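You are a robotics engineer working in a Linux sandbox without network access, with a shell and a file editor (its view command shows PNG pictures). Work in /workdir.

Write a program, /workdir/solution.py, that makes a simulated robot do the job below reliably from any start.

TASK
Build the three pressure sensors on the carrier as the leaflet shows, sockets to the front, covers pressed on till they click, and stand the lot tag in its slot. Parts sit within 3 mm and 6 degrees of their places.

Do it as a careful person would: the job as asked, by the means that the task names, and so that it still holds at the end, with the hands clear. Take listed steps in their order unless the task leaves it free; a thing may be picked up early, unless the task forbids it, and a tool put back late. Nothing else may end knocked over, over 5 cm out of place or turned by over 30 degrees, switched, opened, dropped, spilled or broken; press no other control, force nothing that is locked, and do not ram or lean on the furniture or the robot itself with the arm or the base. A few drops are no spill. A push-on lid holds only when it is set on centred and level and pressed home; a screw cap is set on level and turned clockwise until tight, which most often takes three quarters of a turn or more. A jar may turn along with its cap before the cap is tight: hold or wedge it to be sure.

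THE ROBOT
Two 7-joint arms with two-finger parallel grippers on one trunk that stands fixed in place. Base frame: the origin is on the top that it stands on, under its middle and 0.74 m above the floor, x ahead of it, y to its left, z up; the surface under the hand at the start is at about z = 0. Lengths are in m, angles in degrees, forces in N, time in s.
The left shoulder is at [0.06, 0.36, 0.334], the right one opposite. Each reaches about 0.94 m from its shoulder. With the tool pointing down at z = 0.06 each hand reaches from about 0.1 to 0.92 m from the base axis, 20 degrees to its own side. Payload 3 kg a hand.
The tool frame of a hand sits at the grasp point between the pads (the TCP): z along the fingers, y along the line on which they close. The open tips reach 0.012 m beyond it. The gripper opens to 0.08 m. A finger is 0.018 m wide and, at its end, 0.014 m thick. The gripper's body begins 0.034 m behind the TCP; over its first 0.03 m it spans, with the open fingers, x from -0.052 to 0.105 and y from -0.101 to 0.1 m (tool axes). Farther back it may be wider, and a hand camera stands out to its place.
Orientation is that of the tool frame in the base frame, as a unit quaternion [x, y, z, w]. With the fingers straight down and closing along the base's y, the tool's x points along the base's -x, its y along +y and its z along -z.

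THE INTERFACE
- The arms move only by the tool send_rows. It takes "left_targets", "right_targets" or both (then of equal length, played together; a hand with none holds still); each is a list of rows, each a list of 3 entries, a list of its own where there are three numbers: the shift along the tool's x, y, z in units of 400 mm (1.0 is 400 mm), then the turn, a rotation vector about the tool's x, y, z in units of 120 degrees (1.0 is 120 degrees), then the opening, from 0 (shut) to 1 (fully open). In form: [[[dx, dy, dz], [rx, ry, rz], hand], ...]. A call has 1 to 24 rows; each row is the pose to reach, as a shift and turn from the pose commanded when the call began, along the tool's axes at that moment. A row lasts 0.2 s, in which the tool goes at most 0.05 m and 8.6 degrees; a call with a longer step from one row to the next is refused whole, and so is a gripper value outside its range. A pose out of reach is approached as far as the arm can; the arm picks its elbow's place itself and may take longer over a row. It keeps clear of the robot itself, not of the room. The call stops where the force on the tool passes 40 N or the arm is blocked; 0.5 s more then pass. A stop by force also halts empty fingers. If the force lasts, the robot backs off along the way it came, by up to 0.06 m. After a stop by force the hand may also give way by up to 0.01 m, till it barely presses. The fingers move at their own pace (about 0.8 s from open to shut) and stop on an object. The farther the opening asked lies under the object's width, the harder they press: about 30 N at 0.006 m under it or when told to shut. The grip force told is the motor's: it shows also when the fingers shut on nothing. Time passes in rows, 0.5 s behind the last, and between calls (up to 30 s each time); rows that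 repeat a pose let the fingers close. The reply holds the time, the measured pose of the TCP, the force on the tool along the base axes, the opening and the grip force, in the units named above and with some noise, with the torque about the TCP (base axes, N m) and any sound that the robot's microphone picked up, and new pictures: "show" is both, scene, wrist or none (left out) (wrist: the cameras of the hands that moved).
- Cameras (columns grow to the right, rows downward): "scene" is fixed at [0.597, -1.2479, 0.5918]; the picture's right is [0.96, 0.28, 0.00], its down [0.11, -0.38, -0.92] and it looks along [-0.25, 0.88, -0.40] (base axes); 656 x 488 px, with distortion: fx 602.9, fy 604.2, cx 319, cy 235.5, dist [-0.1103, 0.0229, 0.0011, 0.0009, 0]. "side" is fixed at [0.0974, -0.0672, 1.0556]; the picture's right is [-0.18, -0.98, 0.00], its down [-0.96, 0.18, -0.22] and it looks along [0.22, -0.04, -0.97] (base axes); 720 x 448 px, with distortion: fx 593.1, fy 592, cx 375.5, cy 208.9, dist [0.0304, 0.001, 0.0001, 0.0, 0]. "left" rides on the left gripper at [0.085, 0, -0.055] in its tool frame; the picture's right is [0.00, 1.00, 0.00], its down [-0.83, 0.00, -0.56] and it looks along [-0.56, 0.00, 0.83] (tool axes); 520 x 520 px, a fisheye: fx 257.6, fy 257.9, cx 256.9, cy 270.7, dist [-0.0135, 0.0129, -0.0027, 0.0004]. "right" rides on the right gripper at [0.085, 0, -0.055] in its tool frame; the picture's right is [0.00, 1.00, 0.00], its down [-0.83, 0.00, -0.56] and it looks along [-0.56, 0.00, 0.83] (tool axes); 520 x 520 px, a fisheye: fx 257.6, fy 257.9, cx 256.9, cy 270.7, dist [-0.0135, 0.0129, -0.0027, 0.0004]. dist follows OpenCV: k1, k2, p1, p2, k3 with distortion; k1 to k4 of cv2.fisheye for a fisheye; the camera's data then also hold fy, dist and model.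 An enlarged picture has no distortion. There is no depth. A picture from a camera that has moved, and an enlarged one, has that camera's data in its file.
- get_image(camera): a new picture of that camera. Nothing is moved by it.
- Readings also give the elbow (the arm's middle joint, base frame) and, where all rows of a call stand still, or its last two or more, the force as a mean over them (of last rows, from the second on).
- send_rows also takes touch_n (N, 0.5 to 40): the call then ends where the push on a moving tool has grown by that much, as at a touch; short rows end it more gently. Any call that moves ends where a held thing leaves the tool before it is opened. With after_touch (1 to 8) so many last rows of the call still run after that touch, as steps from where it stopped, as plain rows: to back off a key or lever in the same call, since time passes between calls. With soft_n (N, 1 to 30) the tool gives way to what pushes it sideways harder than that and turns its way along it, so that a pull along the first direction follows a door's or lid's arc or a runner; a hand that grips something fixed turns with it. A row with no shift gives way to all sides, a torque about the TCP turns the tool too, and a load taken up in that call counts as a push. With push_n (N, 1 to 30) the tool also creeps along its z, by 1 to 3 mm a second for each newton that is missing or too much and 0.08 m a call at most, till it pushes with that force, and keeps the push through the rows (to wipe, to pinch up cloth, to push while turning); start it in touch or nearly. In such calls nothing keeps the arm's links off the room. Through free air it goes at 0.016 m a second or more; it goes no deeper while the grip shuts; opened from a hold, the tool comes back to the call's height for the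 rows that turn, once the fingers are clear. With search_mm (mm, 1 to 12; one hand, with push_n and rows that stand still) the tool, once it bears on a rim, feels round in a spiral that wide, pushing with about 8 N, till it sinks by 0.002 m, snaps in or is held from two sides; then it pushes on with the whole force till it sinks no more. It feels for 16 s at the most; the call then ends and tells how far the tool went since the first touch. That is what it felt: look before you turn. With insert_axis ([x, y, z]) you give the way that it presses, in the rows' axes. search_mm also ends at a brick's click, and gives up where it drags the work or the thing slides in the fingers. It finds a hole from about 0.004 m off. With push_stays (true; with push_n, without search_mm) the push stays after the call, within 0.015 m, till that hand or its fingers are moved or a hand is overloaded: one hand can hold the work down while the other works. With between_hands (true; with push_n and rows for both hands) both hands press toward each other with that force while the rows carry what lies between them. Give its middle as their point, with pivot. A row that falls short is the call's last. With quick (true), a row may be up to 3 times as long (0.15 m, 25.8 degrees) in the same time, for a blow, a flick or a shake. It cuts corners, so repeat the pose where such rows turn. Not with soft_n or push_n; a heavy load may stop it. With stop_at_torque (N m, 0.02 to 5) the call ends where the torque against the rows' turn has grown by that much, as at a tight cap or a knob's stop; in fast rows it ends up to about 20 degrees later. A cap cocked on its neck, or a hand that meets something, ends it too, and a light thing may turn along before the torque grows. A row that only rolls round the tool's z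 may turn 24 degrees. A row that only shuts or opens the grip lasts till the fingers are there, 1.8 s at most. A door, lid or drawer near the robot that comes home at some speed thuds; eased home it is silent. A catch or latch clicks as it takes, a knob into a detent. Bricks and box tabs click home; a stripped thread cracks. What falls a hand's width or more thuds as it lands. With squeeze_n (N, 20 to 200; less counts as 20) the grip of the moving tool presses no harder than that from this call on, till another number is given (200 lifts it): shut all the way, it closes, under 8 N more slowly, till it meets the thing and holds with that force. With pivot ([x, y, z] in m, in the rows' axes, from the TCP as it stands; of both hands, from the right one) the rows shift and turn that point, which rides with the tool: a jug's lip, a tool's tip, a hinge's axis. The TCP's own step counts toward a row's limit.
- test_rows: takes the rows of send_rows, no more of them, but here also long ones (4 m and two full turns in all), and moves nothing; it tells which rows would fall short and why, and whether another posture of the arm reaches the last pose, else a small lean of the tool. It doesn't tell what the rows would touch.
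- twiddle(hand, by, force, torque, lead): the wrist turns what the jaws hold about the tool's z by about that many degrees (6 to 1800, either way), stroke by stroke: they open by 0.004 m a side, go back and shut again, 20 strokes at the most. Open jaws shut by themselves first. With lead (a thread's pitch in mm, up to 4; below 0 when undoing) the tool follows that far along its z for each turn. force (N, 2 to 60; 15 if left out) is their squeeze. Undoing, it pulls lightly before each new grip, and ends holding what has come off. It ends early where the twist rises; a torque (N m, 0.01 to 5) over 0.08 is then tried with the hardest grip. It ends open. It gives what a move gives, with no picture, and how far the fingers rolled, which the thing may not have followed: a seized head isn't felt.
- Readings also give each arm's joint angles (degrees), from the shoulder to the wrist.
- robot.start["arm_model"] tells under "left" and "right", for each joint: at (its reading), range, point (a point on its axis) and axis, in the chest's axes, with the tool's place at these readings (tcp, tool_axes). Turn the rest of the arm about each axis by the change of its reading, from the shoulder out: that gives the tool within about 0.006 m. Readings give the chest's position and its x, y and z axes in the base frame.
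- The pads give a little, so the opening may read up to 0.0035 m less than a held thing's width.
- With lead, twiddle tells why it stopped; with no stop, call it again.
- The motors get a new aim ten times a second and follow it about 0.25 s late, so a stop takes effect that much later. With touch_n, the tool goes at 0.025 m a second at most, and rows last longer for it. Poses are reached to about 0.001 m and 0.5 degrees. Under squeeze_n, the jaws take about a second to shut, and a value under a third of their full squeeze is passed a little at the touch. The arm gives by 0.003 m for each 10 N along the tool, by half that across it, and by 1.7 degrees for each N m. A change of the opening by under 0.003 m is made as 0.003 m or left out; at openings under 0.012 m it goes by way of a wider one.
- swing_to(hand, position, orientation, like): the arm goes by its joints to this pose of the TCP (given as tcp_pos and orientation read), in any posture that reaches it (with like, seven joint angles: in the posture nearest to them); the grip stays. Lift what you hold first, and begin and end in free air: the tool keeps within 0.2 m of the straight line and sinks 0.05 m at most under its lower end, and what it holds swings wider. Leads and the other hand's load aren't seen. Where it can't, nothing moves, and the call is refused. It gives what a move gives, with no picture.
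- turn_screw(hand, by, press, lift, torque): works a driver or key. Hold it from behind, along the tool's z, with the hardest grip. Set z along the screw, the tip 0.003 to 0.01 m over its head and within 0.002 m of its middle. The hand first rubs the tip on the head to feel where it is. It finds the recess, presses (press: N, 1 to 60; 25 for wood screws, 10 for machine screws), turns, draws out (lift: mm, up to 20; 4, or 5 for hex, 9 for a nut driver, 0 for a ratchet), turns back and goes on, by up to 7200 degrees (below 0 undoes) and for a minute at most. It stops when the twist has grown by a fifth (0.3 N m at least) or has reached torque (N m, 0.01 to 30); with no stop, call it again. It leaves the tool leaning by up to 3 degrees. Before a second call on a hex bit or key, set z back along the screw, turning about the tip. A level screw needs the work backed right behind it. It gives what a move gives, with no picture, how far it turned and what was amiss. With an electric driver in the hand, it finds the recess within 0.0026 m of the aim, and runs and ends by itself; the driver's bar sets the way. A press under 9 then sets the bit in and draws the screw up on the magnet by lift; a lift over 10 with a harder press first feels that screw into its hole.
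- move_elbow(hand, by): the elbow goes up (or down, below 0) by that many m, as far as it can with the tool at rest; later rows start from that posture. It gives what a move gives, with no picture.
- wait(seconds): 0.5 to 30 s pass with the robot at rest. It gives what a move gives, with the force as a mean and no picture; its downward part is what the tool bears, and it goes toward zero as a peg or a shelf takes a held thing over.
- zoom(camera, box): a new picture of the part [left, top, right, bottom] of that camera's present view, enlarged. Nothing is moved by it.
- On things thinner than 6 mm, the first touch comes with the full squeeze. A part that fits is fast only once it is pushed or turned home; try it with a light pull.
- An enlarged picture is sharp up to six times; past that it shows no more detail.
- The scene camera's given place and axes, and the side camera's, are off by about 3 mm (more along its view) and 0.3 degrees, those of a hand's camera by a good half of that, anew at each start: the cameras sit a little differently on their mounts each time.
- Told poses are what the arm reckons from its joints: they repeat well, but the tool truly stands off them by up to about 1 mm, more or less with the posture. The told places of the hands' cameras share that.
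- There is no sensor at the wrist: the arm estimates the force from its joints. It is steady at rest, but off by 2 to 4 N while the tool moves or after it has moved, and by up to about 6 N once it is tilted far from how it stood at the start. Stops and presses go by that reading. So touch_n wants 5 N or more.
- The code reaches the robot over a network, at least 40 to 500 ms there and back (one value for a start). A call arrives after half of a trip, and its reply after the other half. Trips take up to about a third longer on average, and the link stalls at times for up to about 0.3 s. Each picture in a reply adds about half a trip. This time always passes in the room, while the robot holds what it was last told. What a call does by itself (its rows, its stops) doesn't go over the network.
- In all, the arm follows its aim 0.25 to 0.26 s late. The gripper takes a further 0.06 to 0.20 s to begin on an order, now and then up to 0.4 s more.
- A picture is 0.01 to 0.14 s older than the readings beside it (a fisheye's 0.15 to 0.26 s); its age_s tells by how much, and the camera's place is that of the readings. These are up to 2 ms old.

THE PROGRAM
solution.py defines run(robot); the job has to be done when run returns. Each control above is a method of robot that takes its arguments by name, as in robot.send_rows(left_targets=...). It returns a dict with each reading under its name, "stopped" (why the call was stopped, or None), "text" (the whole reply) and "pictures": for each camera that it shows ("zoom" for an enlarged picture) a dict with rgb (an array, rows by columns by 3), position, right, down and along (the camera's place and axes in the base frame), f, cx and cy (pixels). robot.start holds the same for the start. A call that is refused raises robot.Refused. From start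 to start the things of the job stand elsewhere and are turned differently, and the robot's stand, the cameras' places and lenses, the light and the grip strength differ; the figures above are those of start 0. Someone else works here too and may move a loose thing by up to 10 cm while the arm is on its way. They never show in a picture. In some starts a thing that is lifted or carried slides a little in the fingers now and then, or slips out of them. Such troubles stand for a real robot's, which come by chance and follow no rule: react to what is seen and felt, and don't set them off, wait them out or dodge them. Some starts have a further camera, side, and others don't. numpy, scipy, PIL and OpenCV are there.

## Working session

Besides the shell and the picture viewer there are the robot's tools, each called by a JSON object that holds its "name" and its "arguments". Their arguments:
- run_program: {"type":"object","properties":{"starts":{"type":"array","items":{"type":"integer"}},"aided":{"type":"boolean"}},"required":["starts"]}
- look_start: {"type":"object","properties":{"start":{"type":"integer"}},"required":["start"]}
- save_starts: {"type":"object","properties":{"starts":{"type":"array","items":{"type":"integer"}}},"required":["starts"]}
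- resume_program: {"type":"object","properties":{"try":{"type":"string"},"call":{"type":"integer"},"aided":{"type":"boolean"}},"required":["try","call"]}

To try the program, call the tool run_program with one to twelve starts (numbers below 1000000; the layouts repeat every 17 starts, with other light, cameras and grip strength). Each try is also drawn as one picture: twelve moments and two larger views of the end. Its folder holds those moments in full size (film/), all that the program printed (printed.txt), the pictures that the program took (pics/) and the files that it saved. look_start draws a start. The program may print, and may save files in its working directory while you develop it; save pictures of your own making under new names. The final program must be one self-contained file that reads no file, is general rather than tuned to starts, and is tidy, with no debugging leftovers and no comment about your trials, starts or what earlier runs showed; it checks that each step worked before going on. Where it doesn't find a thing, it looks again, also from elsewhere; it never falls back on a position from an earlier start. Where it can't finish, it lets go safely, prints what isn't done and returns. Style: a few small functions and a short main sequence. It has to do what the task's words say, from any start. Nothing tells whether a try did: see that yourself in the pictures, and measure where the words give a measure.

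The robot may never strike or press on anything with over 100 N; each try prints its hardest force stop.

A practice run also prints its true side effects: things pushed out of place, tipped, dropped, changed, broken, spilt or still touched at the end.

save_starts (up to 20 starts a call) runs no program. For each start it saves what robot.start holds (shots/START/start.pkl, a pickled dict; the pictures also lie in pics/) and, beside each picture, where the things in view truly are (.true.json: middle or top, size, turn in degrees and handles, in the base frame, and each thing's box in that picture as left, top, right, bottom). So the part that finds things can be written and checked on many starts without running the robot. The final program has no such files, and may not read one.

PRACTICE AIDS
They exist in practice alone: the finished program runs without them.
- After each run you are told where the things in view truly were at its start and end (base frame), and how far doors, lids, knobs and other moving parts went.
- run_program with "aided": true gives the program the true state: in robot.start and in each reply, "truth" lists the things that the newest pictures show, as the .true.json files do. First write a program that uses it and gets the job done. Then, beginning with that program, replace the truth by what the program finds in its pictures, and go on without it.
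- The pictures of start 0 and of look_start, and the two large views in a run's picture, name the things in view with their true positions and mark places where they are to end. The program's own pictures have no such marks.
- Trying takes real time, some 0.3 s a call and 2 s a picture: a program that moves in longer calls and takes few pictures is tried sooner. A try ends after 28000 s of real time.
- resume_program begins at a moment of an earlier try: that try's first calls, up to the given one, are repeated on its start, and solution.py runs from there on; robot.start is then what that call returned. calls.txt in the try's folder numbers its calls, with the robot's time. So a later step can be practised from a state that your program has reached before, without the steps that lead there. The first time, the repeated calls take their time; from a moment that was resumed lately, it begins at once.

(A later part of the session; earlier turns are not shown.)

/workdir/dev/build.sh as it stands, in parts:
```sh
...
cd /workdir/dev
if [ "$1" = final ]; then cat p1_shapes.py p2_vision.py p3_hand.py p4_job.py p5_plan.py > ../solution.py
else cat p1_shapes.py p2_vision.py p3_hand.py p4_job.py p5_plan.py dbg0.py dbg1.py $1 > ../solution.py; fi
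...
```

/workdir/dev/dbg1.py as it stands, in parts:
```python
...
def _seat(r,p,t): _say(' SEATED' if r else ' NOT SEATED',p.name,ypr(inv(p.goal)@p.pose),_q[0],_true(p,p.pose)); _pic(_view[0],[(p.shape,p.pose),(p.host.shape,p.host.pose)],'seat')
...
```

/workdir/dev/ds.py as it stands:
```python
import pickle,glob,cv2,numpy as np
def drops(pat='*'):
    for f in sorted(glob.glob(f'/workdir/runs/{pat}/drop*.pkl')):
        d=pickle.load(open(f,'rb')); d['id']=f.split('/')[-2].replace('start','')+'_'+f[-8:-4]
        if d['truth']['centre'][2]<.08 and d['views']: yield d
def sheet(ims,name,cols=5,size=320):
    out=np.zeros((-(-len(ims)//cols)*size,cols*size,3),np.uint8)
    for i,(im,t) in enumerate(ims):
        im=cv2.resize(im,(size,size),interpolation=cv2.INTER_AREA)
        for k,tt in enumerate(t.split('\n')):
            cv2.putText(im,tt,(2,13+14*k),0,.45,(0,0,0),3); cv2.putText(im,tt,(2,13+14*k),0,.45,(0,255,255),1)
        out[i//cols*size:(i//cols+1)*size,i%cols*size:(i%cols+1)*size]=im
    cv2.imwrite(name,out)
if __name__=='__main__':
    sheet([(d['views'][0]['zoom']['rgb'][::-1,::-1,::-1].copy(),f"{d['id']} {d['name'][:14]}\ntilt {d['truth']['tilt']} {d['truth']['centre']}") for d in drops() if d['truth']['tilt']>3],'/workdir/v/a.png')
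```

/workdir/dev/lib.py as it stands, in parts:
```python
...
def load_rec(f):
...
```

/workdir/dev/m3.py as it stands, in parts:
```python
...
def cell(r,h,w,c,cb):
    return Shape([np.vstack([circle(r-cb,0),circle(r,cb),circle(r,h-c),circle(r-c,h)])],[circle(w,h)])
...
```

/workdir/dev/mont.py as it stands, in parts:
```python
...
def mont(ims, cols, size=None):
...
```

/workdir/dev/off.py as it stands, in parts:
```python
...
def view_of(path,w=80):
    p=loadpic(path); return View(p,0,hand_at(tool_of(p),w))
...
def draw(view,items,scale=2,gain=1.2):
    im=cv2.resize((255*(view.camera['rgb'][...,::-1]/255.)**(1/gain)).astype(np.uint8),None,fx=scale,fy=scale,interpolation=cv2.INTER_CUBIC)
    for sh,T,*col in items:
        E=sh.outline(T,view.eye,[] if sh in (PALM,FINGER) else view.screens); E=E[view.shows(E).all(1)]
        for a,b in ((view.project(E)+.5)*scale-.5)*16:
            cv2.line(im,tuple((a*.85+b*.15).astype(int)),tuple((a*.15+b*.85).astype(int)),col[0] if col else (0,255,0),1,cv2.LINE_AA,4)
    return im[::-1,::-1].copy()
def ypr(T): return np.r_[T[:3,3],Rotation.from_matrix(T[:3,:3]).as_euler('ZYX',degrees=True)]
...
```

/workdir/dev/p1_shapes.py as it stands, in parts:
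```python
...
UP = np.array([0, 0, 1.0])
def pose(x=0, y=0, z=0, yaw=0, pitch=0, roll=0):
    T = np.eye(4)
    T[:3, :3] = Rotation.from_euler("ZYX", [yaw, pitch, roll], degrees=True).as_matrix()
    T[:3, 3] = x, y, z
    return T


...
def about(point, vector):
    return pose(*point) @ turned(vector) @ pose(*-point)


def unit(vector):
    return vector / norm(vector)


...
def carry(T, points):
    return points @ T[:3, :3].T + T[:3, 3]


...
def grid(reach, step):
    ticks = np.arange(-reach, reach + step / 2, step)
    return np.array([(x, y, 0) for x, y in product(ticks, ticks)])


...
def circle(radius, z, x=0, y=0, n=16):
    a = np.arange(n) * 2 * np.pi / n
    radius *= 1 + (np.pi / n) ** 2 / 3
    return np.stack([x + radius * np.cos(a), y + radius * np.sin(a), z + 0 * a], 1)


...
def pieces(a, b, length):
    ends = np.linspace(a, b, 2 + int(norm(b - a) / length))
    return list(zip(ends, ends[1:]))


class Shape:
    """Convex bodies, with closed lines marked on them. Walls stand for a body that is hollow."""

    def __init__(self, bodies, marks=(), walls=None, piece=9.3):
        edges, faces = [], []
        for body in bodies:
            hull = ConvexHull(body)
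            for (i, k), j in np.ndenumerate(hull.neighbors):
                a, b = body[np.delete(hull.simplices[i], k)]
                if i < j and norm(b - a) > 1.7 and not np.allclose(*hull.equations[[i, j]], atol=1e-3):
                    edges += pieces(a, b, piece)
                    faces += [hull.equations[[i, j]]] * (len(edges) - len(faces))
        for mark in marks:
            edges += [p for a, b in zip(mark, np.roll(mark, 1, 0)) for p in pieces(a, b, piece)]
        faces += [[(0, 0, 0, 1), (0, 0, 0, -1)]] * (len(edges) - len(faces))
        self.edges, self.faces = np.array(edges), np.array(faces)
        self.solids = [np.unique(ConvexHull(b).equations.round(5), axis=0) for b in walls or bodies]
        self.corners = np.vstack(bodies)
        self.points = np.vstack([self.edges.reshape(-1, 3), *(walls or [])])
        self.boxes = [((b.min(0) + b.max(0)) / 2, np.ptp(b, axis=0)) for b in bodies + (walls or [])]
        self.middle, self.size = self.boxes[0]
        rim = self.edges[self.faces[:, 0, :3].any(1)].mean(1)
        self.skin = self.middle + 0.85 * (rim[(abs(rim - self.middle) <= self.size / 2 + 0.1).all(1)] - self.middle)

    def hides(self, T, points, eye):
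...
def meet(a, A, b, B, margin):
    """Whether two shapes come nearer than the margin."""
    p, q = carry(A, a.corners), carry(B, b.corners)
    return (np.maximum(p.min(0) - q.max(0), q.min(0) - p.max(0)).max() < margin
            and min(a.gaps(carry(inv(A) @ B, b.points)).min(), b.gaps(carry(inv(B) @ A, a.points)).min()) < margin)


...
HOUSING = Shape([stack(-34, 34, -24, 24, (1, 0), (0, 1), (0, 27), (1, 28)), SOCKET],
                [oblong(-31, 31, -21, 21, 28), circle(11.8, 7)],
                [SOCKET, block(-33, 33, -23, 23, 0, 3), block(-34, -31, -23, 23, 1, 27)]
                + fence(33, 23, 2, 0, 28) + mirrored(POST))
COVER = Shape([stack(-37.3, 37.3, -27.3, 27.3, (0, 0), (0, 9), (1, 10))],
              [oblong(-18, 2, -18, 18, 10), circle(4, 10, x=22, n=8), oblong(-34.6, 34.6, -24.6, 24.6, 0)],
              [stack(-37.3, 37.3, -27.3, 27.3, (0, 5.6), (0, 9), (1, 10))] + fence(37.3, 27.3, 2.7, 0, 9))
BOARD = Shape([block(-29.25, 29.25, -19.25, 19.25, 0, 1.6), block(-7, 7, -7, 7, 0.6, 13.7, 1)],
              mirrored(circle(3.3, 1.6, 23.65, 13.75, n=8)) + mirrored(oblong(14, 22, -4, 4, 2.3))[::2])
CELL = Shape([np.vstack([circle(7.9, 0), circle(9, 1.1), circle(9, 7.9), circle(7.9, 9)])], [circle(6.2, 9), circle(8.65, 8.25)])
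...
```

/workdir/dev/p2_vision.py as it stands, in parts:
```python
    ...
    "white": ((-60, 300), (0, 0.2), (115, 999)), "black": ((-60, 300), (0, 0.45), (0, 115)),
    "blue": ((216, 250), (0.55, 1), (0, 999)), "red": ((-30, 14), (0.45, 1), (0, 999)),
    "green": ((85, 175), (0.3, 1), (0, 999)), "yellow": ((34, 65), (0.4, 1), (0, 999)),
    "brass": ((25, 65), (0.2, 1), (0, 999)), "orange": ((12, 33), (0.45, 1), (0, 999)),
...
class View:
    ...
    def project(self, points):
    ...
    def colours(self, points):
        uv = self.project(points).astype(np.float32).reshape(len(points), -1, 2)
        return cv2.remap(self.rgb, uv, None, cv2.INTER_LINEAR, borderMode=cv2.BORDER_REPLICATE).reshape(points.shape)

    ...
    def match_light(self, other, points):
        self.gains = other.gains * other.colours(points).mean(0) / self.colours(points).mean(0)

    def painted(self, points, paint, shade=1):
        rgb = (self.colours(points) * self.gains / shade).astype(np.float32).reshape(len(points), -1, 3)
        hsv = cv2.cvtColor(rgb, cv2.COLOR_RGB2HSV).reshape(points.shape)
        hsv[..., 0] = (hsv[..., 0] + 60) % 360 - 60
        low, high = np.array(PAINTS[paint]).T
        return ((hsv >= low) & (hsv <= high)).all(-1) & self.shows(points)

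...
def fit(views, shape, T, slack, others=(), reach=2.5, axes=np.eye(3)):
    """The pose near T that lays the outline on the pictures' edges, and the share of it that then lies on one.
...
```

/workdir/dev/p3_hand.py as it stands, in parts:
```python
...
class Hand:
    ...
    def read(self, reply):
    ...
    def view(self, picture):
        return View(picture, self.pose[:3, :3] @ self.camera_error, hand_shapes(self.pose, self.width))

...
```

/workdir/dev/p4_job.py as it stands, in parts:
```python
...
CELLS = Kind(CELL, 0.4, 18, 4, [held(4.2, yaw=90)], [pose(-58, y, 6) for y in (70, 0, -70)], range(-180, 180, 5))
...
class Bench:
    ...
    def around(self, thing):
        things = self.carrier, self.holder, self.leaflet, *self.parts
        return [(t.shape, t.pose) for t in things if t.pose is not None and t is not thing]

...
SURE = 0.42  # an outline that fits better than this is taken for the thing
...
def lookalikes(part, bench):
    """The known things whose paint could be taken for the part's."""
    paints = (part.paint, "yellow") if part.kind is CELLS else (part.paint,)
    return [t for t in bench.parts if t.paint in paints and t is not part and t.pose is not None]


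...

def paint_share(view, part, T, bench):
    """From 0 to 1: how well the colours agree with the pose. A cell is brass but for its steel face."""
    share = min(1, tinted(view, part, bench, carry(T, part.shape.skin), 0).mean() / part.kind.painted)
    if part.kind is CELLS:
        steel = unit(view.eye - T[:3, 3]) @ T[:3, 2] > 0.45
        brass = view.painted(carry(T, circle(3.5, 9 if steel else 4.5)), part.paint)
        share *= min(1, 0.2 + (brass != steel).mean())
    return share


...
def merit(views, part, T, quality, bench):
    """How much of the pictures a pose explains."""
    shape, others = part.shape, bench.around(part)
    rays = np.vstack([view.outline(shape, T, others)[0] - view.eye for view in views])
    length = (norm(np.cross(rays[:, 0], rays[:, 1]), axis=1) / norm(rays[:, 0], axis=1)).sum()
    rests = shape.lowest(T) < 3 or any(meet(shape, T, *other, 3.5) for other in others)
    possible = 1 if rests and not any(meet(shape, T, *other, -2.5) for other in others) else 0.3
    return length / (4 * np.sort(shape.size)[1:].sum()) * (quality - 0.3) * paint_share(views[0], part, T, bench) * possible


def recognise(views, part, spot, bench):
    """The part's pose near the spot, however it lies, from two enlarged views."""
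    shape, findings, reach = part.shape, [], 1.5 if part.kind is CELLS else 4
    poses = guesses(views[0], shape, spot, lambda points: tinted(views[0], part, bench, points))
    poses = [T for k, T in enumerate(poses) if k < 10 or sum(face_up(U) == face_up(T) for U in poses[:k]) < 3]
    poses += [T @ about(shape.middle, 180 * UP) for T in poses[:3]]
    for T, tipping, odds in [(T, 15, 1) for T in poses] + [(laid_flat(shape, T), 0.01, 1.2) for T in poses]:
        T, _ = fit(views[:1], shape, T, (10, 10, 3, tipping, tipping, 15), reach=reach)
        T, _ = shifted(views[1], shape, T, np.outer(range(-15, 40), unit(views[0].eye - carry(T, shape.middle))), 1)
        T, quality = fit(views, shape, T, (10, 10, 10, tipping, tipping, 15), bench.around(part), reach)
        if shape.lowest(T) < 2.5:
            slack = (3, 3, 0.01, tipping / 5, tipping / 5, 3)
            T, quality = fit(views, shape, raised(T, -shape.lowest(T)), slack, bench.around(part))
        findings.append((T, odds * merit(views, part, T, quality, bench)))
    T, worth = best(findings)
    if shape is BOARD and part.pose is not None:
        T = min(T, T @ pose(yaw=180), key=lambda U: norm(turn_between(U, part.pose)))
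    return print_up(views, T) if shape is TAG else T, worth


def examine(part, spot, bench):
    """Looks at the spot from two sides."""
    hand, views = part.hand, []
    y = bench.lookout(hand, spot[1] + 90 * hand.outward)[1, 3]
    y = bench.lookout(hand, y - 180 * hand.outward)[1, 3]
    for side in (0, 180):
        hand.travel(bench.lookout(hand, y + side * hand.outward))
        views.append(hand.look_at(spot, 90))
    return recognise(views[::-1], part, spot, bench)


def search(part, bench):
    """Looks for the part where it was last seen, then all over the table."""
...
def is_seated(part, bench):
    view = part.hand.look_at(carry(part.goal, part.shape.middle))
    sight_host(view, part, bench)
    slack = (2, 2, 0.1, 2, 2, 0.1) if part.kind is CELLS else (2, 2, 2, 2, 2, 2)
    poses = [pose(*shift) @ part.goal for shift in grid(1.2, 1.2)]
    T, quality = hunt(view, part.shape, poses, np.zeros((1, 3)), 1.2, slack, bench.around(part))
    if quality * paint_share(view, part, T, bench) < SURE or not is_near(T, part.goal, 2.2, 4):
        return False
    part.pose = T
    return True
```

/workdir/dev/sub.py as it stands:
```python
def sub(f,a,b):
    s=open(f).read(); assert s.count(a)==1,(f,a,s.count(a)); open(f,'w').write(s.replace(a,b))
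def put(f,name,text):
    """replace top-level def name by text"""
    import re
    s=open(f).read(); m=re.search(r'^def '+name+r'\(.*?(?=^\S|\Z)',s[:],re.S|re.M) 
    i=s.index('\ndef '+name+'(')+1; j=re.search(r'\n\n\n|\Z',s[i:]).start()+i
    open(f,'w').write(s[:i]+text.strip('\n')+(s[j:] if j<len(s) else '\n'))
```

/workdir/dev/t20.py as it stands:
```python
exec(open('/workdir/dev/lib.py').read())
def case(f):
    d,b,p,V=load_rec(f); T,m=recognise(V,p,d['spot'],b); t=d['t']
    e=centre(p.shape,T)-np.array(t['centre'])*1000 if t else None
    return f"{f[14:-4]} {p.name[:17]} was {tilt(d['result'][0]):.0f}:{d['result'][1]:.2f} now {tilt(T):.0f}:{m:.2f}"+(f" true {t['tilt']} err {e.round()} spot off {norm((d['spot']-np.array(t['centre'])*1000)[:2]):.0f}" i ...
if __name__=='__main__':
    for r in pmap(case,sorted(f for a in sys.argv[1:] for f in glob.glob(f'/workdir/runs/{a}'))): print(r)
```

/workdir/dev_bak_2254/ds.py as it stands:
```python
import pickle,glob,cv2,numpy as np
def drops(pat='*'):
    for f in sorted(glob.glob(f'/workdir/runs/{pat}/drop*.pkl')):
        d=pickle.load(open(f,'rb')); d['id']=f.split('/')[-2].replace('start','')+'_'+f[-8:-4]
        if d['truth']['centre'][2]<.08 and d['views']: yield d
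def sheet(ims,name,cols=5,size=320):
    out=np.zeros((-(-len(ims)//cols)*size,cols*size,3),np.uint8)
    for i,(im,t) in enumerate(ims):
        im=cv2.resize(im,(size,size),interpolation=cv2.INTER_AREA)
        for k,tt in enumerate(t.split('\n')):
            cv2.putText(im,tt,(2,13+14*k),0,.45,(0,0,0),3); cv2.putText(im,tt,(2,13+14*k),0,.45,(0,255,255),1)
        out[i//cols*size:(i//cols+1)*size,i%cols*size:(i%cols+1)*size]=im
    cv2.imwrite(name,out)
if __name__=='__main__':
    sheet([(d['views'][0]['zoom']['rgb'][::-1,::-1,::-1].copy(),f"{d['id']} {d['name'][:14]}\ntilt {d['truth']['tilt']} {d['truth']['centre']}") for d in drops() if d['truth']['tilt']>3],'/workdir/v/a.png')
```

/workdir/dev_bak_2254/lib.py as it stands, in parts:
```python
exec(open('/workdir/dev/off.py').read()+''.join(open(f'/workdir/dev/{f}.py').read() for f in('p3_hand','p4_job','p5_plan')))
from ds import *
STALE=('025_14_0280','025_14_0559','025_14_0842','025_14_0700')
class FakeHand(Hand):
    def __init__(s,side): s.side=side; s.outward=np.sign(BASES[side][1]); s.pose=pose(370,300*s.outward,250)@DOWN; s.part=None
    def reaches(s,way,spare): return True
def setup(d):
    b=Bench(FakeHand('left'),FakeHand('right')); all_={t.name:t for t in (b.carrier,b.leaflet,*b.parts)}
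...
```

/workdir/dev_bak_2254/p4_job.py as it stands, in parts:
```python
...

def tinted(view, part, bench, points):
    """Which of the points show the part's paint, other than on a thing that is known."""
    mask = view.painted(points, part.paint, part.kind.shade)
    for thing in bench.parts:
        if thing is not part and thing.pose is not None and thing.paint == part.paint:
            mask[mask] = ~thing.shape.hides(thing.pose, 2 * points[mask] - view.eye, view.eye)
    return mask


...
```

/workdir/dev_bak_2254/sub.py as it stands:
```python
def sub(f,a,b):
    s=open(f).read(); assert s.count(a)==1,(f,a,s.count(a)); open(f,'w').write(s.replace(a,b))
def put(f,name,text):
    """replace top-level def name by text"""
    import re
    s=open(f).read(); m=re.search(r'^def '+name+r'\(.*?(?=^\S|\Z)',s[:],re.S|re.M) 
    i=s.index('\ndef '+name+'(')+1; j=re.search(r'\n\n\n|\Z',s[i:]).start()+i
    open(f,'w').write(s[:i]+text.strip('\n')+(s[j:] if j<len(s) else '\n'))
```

View /workdir/v/a.png

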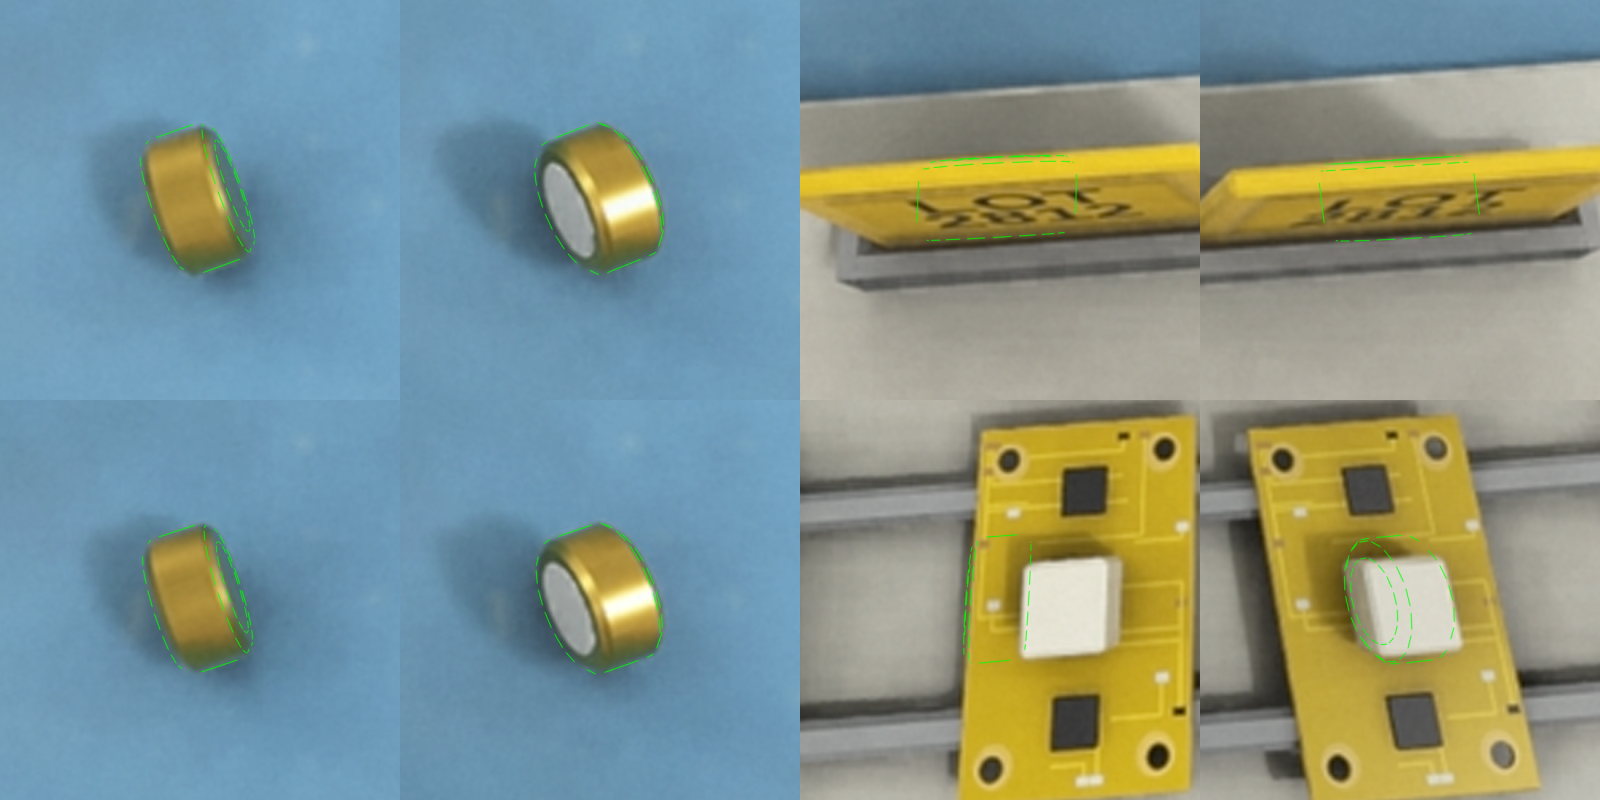

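View /workdir/v/b.png

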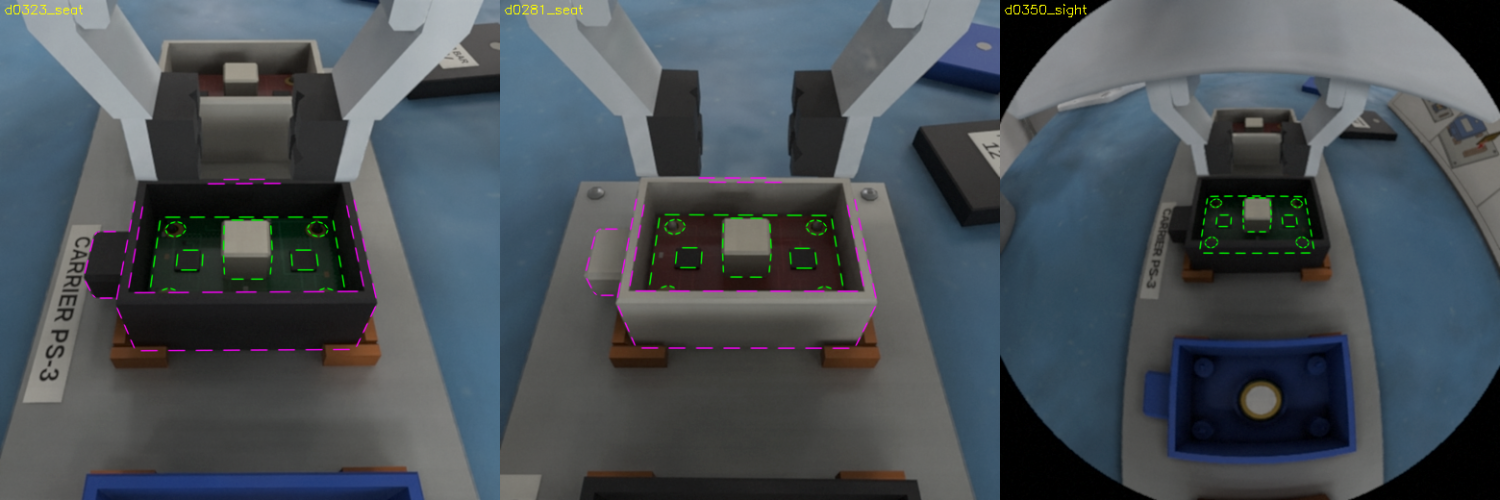

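```bash
cd /workdir; cat > dev/t23.py <<'E'
exec(open('/workdir/dev/lib.py').read())
import re
for d in sorted(glob.glob('/workdir/runs/028_start*')):
    P=sorted(glob.glob(d+'/pics/*_zoom.png')); L=open(d+'/log.txt').read().split('\n'); seen=set()
    ntest=0
    calls=[l.split() for l in open(d+'/calls.txt')]
    for i,l in enumerate(L):
        m=re.search(r'c(\d+) +(NOT )?SEATED (\w+) (board|cover)',l)
        if not m or m.group(3,4) in seen: continue
        seen.add(m.group(3,4)); c=int(m.group(1)); H=[float(x) for x in re.search(r'host \[(.*?)\]',L[i-1]).group(1).split()]; H=pose(*H)
        ref=cv2.imread(f'{d}/d{c:04}_seat.png')[::-1,::-1].astype(float)
        f=min(P,key=lambda f:abs(cv2.imread(f).astype(float)-ref).mean() if cv2.imread(f).shape==ref.shape else 999)
        w=[g for g in sorted(glob.glob(d+'/pics/*.png')) if g<f][-1]
        v=view_of(f); W=view_of(w); sh=BOARD if m.group(4)=='board' else COVER; T=H@pose(z=13 if sh is BOARD else 22.4); v.match_light(W,T[:3,3]+grid(30,3))
        S=carry(T,sh.skin); vis=~HOUSING.hides(H,S,v.eye); pt=v.painted(S,m.group(3))
        hsv=cv2.cvtColor((v.colours(S[vis])*v.gains).astype(np.float32)[:,None],cv2.COLOR_RGB2HSV)[:,0]; hsv[:,0]=(hsv[:,0]+60)%360-60
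        print(d[14:],m.group(3,4),f'all {pt.mean():.2f} vis {vis.mean():.2f} of vis {pt[vis].mean():.2f}',np.percentile(hsv,[25,50,75],axis=0).T.round(2).tolist())
E
OMP_NUM_THREADS=1 python3 dev/t23.py
```

```text
028_start0 ('red', 'board') all 0.28 vis 0.66 of vis 0.43 [[1.01, 34.95, 64.79], [0.07, 0.45, 0.53], [65.14, 71.14, 89.43]]
028_start0 ('green', 'board') all 0.25 vis 0.66 of vis 0.38 [[52.52, 67.05, 142.2], [0.09, 0.23, 0.43], [43.4, 60.31, 103.51]]
028_start0 ('yellow', 'board') all 0.34 vis 0.66 of vis 0.48 [[42.35, 45.9, 58.87], [0.02, 0.29, 0.69], [79.33, 93.91, 146.85]]
028_start0 ('white', 'cover') all 1.00 vis 0.69 of vis 1.00 [[191.78, 193.28, 194.75], [0.1, 0.1, 0.11], [185.24, 190.37, 193.07]]
028_start0 ('black', 'cover') all 0.99 vis 0.69 of vis 1.00 [[208.67, 212.02, 214.43], [0.17, 0.17, 0.18], [40.77, 43.21, 45.27]]
028_start0 ('blue', 'cover') all 0.99 vis 0.69 of vis 1.00 [[223.58, 224.1, 224.45], [0.73, 0.74, 0.75], [126.08, 143.99, 150.29]]
028_start13 ('red', 'board') all 0.31 vis 0.66 of vis 0.48 [[0.69, 27.74, 42.78], [0.11, 0.51, 0.57], [80.83, 89.03, 118.14]]
028_start13 ('green', 'board') all 0.12 vis 0.66 of vis 0.19 [[46.18, 106.49, 146.05], [0.11, 0.21, 0.3], [18.14, 32.61, 43.36]]
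028_start2 ('red', 'board') all 0.22 vis 0.66 of vis 0.33 [[1.77, 11.88, 41.46], [0.13, 0.41, 0.48], [41.84, 49.45, 64.54]]
028_start2 ('green', 'board') all 0.23 vis 0.66 of vis 0.36 [[54.07, 121.63, 142.46], [0.09, 0.27, 0.43], [32.73, 37.65, 65.62]]
028_start3 ('red', 'board') all 0.17 vis 0.66 of vis 0.26 [[0.98, 31.29, 56.49], [0.05, 0.19, 0.52], [74.19, 92.34, 206.53]]
028_start3 ('green', 'board') all 0.16 vis 0.66 of vis 0.24 [[48.51, 73.73, 142.95], [0.09, 0.19, 0.37], [36.84, 44.59, 86.34]]
028_start6 ('red', 'board') all 0.16 vis 0.66 of vis 0.24 [[0.26, 16.52, 47.22], [0.11, 0.34, 0.45], [37.38, 44.84, 70.72]]
```

```bash
cd /workdir/dev; python3 - <<'E'
from sub import *
f='p1_shapes.py'
sub(f,'''        self.points = np.vstack([self.edges.reshape(-1, 3), *(walls or [])])
''','''        self.points = np.vstack([self.edges.reshape(-1, 3), *(walls or []), *(b.mean(0) for b in walls or bodies)])
''')
sub(f,'''        rim = self.edges[self.faces[:, 0, :3].any(1)].mean(1)
        self.skin = self.middle + 0.85 * (rim[(abs(rim - self.middle) <= self.size / 2 + 0.1).all(1)] - self.middle)
''','''        self.skin = self.middle + 0.85 * (self.edges[:first].mean(1) - self.middle)
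''')
sub(f,'''        edges, faces = [], []
        for body in bodies:
            hull = ConvexHull(body)
            for (i, k), j in np.ndenumerate(hull.neighbors):
                a, b = body[np.delete(hull.simplices[i], k)]
                if i < j and norm(b - a) > 1.7 and not np.allclose(*hull.equations[[i, j]], atol=1e-3):
                    edges += pieces(a, b, piece)
                    faces += [hull.equations[[i, j]]] * (len(edges) - len(faces))
        for mark in marks:
            edges += [p for a, b in zip(mark, np.roll(mark, 1, 0)) for p in pieces(a, b, piece)]
        faces += [[(0, 0, 0, 1), (0, 0, 0, -1)]] * (len(edges) - len(faces))
        self.edges, self.faces = np.array(edges), np.array(faces)
''','''        lines = [line for body in bodies for line in creases(body, piece)]
        lines += [(ends, [(0, 0, 0, 1), (0, 0, 0, -1)])
                  for mark in marks for a, b in zip(mark, np.roll(mark, 1, 0)) for ends in pieces(a, b, piece)]
        self.edges, self.faces = map(np.array, zip(*lines))
''')
sub(f,'''0.85 * (self.edges[:first].mean(1) - self.middle)''','''0.85 * (np.mean([ends for ends, _ in creases(bodies[0], piece)], 1) - self.middle)''')
sub(f,'''class Shape:''','''def creases(body, piece):
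    """The pieces of a convex body's edges, each with the planes of the two faces that meet there."""
    hull = ConvexHull(body)
    for (i, k), j in np.ndenumerate(hull.neighbors):
        a, b = body[np.delete(hull.simplices[i], k)]
        if i < j and norm(b - a) > 1.7 and not np.allclose(*hull.equations[[i, j]], atol=1e-3):
            yield from ((ends, hull.equations[[i, j]]) for ends in pieces(a, b, piece))


class Shape:''')
f='p2_vision.py'
sub(f,'"red": ((-30, 14), (0.45, 1)','"red": ((-30, 14), (0.3, 1)')
sub(f,'"green": ((85, 175), (0.3, 1)','"green": ((85, 175), (0.2, 1)')
E
cd ..; OMP_NUM_THREADS=1 python3 dev/t23.py
```

```text
028_start0 ('red', 'board') all 0.33 vis 0.54 of vis 0.62 [[0.26, 1.29, 42.87], [0.46, 0.52, 0.56], [65.14, 68.73, 89.28]]
028_start0 ('green', 'board') all 0.33 vis 0.54 of vis 0.62 [[52.78, 141.67, 143.22], [0.35, 0.41, 0.56], [41.58, 51.15, 84.8]]
028_start0 ('yellow', 'board') all 0.46 vis 0.54 of vis 0.77 [[44.8, 46.25, 47.37], [0.56, 0.67, 0.73], [84.11, 93.91, 112.53]]
028_start0 ('white', 'cover') all 1.00 vis 0.69 of vis 1.00 [[191.78, 193.28, 194.75], [0.1, 0.1, 0.11], [185.24, 190.37, 193.07]]
028_start0 ('black', 'cover') all 0.99 vis 0.69 of vis 1.00 [[208.67, 212.02, 214.43], [0.17, 0.17, 0.18], [40.77, 43.21, 45.27]]
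028_start0 ('blue', 'cover') all 0.99 vis 0.69 of vis 1.00 [[223.58, 224.1, 224.45], [0.73, 0.74, 0.75], [126.08, 143.99, 150.29]]
028_start13 ('red', 'board') all 0.33 vis 0.54 of vis 0.62 [[0.2, 1.72, 40.93], [0.51, 0.55, 0.59], [80.83, 87.41, 118.14]]
028_start13 ('green', 'board') all 0.33 vis 0.54 of vis 0.62 [[88.16, 145.58, 149.89], [0.19, 0.29, 0.75], [16.77, 31.67, 38.45]]
028_start2 ('red', 'board') all 0.42 vis 0.54 of vis 0.77 [[-0.5, 3.4, 8.57], [0.42, 0.46, 0.51], [44.71, 49.45, 53.35]]
028_start2 ('green', 'board') all 0.42 vis 0.54 of vis 0.77 [[135.24, 141.43, 143.35], [0.27, 0.36, 0.88], [21.89, 35.3, 38.37]]
028_start3 ('red', 'board') all 0.23 vis 0.54 of vis 0.42 [[0.24, 3.69, 27.93], [0.05, 0.34, 0.57], [74.3, 92.34, 206.53]]
028_start3 ('green', 'board') all 0.31 vis 0.54 of vis 0.58 [[47.92, 140.67, 144.21], [0.18, 0.35, 0.56], [34.26, 43.51, 48.1]]
028_start6 ('red', 'board') all 0.42 vis 0.54 of vis 0.77 [[-1.47, 2.07, 8.65], [0.38, 0.42, 0.49], [34.01, 42.78, 45.71]]
```

```bash
cd /workdir/dev; python3 - <<'E'
from sub import *
f='p4_job.py'
put(f,'tinted','''
def tinted(view, part, bench, points):
    """Which of the points show the part's paint, other than on a thing that is known."""
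    mask = view.painted(points, part.paint, part.kind.shade)
    for thing in lookalikes(part, bench):
        mask[mask] = ~thing.shape.hides(thing.pose, 2 * points[mask] - view.eye, view.eye)
    return mask
''')
put(f,'paint_share','''
def cell_share(view, T):
    """How well the colours agree with a cell: it shows its steel face, or else is a small thing all of brass."""
    middle = carry(T, CELL.middle)
    if unit(view.eye - middle) @ T[:3, 2] > 0.45:
        return min(1, 1.2 - view.painted(carry(T, circle(3.5, 9)), "brass").mean())
    inside, outside = (view.painted(middle + circle(radius, 0), "brass").mean() for radius in (3, 15))
    return min(1, 0.4 + inside) * max(0, 1 - 3.5 * outside)


def paint_share(view, part, T, bench):
    """From 0 to 1: how well the colours in sight agree with the pose."""
    points = carry(T, part.shape.skin)
    for shape, place in bench.around(part):
        points = points[~shape.hides(place, points, view.eye)]
    if not len(points):
        return 0
    share = min(1, view.painted(points, part.paint, part.kind.shade).mean() / part.kind.painted)
    return share * cell_share(view, T) if part.kind is CELLS else share
''')
sub(f,'''    possible = 1 if rests and not any(meet(shape, T, *other, -2.5) for other in others) else 0.3
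    return length / (4 * np.sort(shape.size)[1:].sum()) * (quality - 0.3) * paint_share(views[0], part, T, bench) * possible
''','''    possible = 1 if rests and not any(meet(shape, T, *other, -2.5) for other in others) else 0.25
    colours = np.mean([paint_share(view, part, T, bench) for view in views])
    return length / (4 * np.sort(shape.size)[1:].sum()) * (quality - 0.3) * colours * possible
''')
sub(f,'''    poses += [T @ about(shape.middle, 180 * UP) for T in poses[:3]]
''','''    poses += [T @ about(shape.middle, turn) for T in poses[:3] for turn in 180 * np.eye(3)]
''')
sub(f,'''    if quality * paint_share(view, part, T, bench) < SURE or not''','''    if quality < SURE or paint_share(view, part, T, bench) < 0.4 or not''')
sub(f,'''    return recognise(views[::-1], part, spot, bench)
''','''    for thing in bench.parts + [bench.holder]:
        if thing is not part and thing.pose is not None and not thing.done and norm(thing.middle - spot) < 60 + thing.shape.size.max() / 2:
            T, quality = fit(views, thing.shape, thing.pose, (3, 3, 0.1, 0.1, 0.1, 2), bench.around(thing), 4)
            thing.pose = T if quality > 0.55 else thing.pose
    return recognise(views[::-1], part, spot, bench)
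''')
E
cd ..; time OMP_NUM_THREADS=1 python3 dev/t20.py '028_start4/rec0[1-3]*.pkl' '028_start4/rec06*.pkl' '027_start0/rec0[12]*.pkl' '028_start6/rec0[23]*.pkl'
```

```text
027_start0/rec0166 cell of the black was 90:0.09 now 12:0.55 true 0 err [ 2. -0. -0.] spot off 1
027_start0/rec0174 cell of the black was 56:0.40 now 0:0.01 true 0 err [161.  66.   5.] spot off 167
027_start0/rec0212 cell of the black was 54:0.12 now 102:0.06 true 0 err [140.  97.  28.] spot off 186
027_start0/rec0220 cell of the black was 57:0.30 now 90:0.01 true 0 err [141.  63.  34.] spot off 170
027_start0/rec0228 cell of the black was 90:0.08 now 0:0.04 true 0 err [87. 86. -5.] spot off 120
027_start0/rec0236 cell of the black was 90:0.11 now 75:0.01 true 0 err [93. 86.  8.] spot off 134
027_start0/rec0244 cell of the black was 114:0.26 now 0:0.03 true 0 err [95. 80. 11.] spot off 85
027_start0/rec0252 cell of the black was 73:0.07 now 75:0.00 true 0 err [88. 86.  8.] spot off 103
027_start0/rec0279 cell of the black was 90:0.09 now 102:0.02 true 0 err [140.  98.  31.] spot off 184
027_start0/rec0287 cell of the black was 145:0.10 now 90:0.01 true 0 err [143.  64.  31.] spot off 169
027_start0/rec0295 cell of the black was 10:0.37 now 12:0.52 true 0 err [ 2. -0. -0.] spot off 13
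028_start4/rec0150 cell of the white was 90:0.23 now 90:0.32 true 90 err [2. 0. 0.] spot off 3
028_start4/rec0158 cell of the white was 90:0.00 now 90:0.04 true 90 err [-3.  7. 14.] spot off 48
028_start4/rec0166 cell of the white was 80:0.43 now 81:0.21 true 0 err [147.  25.  24.] spot off 151
028_start4/rec0174 cell of the white was 66:-0.00 now 66:-0.00 true 90 err [228.  -4.  10.] spot off 232
028_start4/rec0182 cell of the white was 89:0.10 now 48:0.01 true 0 err [105.  18.   8.] spot off 82
028_start4/rec0190 cell of the white was 180:0.06 now 180:0.03 true 90 err [165. -22.  53.] spot off 188
028_start4/rec0198 cell of the white was 87:0.06 now 49:0.01 true 0 err [103.  18.  -1.] spot off 109
028_start4/rec0217 cell of the white was 79:0.35 now 80:0.17 true 0 err [148.  24.  20.] spot off 155
028_start4/rec0225 cell of the white was 89:0.08 now 43:0.02 true 0 err [105.  13.  16.] spot off 109
028_start4/rec0233 cell of the white was 90:0.30 now 90:0.32 true 90 err [2. 0. 0.] spot off 3
028_start4/rec0241 cell of the white was 33:-0.00 now 33:-0.00 true 90 err [214.  78.  -1.] spot off 235
028_start4/rec0249 cell of the white was 70:0.08 now 0:0.08 true 0 err [84. 11. 24.] spot off 54
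028_start4/rec0257 cell of the white was 154:0.10 now 0:0.00 true 0 err [104.  18.   5.] spot off 69
028_start4/rec0265 cell of the white was 180:0.10 now 71:0.01 true 0 err [102.  20.   8.] spot off 82
028_start4/rec0273 cell of the white was 79:0.35 now 80:0.19 true 0 err [147.  25.  23.] spot off 149
028_start4/rec0292 cell of the white was 78:0.15 now 78:0.11 true 0 err [151.  -6.  16.] spot off 155
028_start4/rec0300 cell of the white was 139:0.12 now 50:0.01 true 0 err [103.  18.  -1.] spot off 109
028_start4/rec0308 cell of the white was 90:0.19 now 90:0.28 true 90 err [2. 0. 0.] spot off 3
028_start4/rec0316 cell of the white was 27:-0.00 now 27:-0.00 true 90 err [215.  77.  -1.] spot off 231
028_start4/rec0324 cell of the white was 67:0.14 now 0:0.03 true 0 err [84. 11. 24.] spot off 54
028_start4/rec0332 cell of the white was 180:0.04 now 42:0.01 true 0 err [105.  10.  20.] spot off 69
028_start4/rec0340 cell of the white was 71:0.07 now 71:0.01 true 0 err [101.  20.   8.] spot off 82
028_start4/rec0348 cell of the white was 80:0.43 now 80:0.21 true 0 err [147.  24.  25.] spot off 149
028_start4/rec0367 cell of the white was 82:0.27 now 80:0.14 true 0 err [151.  -7.  15.] spot off 155
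028_start4/rec0375 cell of the white was 89:0.08 now 0:0.04 true 0 err [105.  18.  -0.] spot off 109
028_start4/rec0383 cell of the white was 34:-0.00 now 34:-0.00 true 90 err [216.  79.  -1.] spot off 235
028_start4/rec0391 cell of the white was 90:0.23 now 90:0.36 true 90 err [2. 0. 0.] spot off 6
028_start4/rec0399 cell of the white was 70:0.08 now 0:0.06 true 0 err [84. 11. 25.] spot off 54
028_start4/rec0604 cell of the white was 180:0.07 now 0:0.04 true 0 err [101.  17.   1.] spot off 107
028_start4/rec0612 cell of the white was 80:0.24 now 80:0.17 true 0 err [147.  -3.  18.] spot off 143
028_start4/rec0620 cell of the white was 36:-0.00 now 36:-0.00 true 90 err [215.  79.  -1.] spot off 235
028_start4/rec0628 cell of the white was 90:0.24 now 90:0.32 true 90 err [2. 0. 0.] spot off 6
028_start4/rec0636 cell of the white was 0:0.55 now 180:0.22 true 0 err [4. 2. 0.] spot off 7
028_start4/rec0653 cell of the white was 4:0.32 now 4:0.09 true 0 err [ 0. -2.  1.] spot off 7
028_start4/rec0661 cell of the white was 0:0.48 now 0:0.12 true 0 err [ 1. -1.  1.] spot off 8
028_start4/rec0669 cell of the white was 68:-0.00 now 68:-0.00 true 90 err [215.  51.   1.] spot off 227
028_start4/rec0677 cell of the white was 90:0.26 now 90:0.26 true 90 err [ 1. -1.  0.] spot off 3
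028_start4/rec0685 cell of the white was 90:0.39 now 90:0.21 true 0 err [143.  25.  17.] spot off 111
028_start4/rec0693 cell of the white was 86:0.17 now 90:0.16 true 0 err [139.  95.   5.] spot off 156
028_start6/rec0246 red board was 0:1.34 now 0:1.34 true 0 err [0. 0. 0.] spot off 3
028_start6/rec0285 red board was 0:1.11 now 0:1.11 true 0 err [1. 1. 1.] spot off 2
028_start6/rec0312 red board was 0:0.99 now 0:0.99 true 0 err [ 0.  1. -0.] spot off 2
028_start6/rec0339 red board was 0:0.91 now 0:0.91 true 0 err [ 1.  1. -0.] spot off 2
028_start6/rec0383 red board was 0:0.88 now 0:0.88 true 0 err [1. 1. 0.] spot off 3
real	3m0.627s
user	5m44.565s
sys	0m0.550s
```

```bash
cd /workdir/dev; python3 - <<'E'
from sub import *
f='p4_job.py'
put(f,'cell_share','''
def cell_share(view, cell, T, bench):
    """How well the colours agree with a cell: it shows its steel face, or else is a small thing all of brass."""
    middle = carry(T, CELL.middle)
    if unit(view.eye - middle) @ T[:3, 2] > 0.45:
        return min(1, 1.2 - view.painted(carry(T, circle(3.5, 9)), cell.paint).mean())
    inside, outside = tinted(view, cell, bench, middle + circle(3, 0)), view.painted(middle + circle(15, 0), cell.paint)
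    return min(1, 2 * inside.mean()) * max(0, 1 - 3 * outside.mean())
''')
sub(f,'cell_share(view, T) if','cell_share(view, part, T, bench) if')
E
cat > t24.py <<'E'
exec(open('/workdir/dev/lib.py').read())
C=[]
for f in('028_start4/rec0150','028_start4/rec0391','028_start4/rec0677','027_start0/rec0322','027_start1/rec0198','026_start3/rec0152','027_start0/rec0166','027_start1/rec0284'):
    d,b,p,V=load_rec(f'/workdir/runs/{f}.pkl'); T,m=recognise(V,p,d['spot'],b)
    if '0166' in f: T=p.goal
    C.append((V,T,b.around(p))); print(f,ypr(T),m,[round(unit(v.eye-T[:3,3])@T[:3,2],2) for v in V])
def mk(R=9,c=1.1,h=9,z0=0,f=6.2,fz=0,mr=8.65,mz=.75):
    return Shape([np.vstack([circle(R-c,z0),circle(R,z0+c),circle(R,h-c),circle(R-c,h)])],[circle(f,h+fz),circle(mr,h-mz)])
def Q(sh): return np.array([fit(V,sh,T,(3,3,3,.01,.01,5),O,1.5)[1] for V,T,O in C])
P=dict(R=9,c=1.1,h=9,f=6.2,fz=0,mr=8.65,mz=.75); print(Q(mk(**P)))
for it in range(2):
  for k in P:
    sc=[(Q(mk(**{**P,k:P[k]+d})).mean()-.002*abs(d),d) for d in(-.6,-.3,0,.3,.6) if P[k]+d>=0]
    P[k]=round(P[k]+max(sc)[1],2)
  print(P,Q(mk(**P)))
ims=[]; sh=mk(**P)
for V,T,O in C[:1]+C[3:6]:
    T=fit(V,sh,T,(3,3,3,.01,.01,5),O,1.5)[0]
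    for v in V:
        k=6; im=draw(v,[(sh,T)],k,1.2); h=len(im); r=h//12; u,w=h-(v.project(carry(T,sh.middle))*k).clip(r,h-r).astype(int); ims.append(im[w-r:w+r,u-r:u+r])
cv2.imwrite('/workdir/v/a.png',mont(ims,4,400))
E
cd ..; rm -f v/a.png; time OMP_NUM_THREADS=1 python3 dev/t24.py
```

```text
028_start4/rec0150 [397.37  34.04   9.05  19.94 -29.37 -90.  ] 0.3229137748701949 [np.float64(-0.14), np.float64(0.36)]
028_start4/rec0391 [397.51  33.85   9.11  19.9  -66.44 -90.  ] 0.3566888073435834 [np.float64(-0.12), np.float64(0.38)]
028_start4/rec0677 [396.65  32.48   9.04  18.96  60.32 -90.  ] 0.26409793939435117 [np.float64(0.37), np.float64(-0.14)]
027_start0/rec0322 [ 396.68 -439.61   12.95   71.82   -0.     -0.  ] 0.9664815165600419 [np.float64(0.93), np.float64(0.89)]
027_start1/rec0198 [ 387.35 -448.85   -0.     16.14   -0.      0.  ] 0.668071135225547 [np.float64(0.95), np.float64(0.79)]
026_start3/rec0152 [283.54  76.28  14.64 173.19   0.     0.  ] 1.1732422437833143 [np.float64(0.96), np.float64(0.96)]
027_start0/rec0166 [ 285.11 -104.64   11.5     0.05    0.1     0.01] 0.5452489072194203 [np.float64(0.96), np.float64(0.96)]
027_start1/rec0284 [ 291.44 -207.57    5.78  118.67   -0.      0.  ] 0.8145298205655327 [np.float64(0.96), np.float64(0.96)]
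[0.56 0.57 0.5  0.69 0.57 0.82 0.47 0.6 ]
{'R': 9, 'c': 0.8, 'h': 8.4, 'f': 6.2, 'fz': 0, 'mr': 8.65, 'mz': 0.75} [0.67 0.7  0.68 0.88 0.6  0.96 0.39 0.63]
{'R': 9, 'c': 0.8, 'h': 8.4, 'f': 6.2, 'fz': 0, 'mr': 8.65, 'mz': 0.75} [0.67 0.7  0.68 0.88 0.6  0.96 0.39 0.63]
real	1m48.267s
user	1m45.730s
sys	0m0.461s
```

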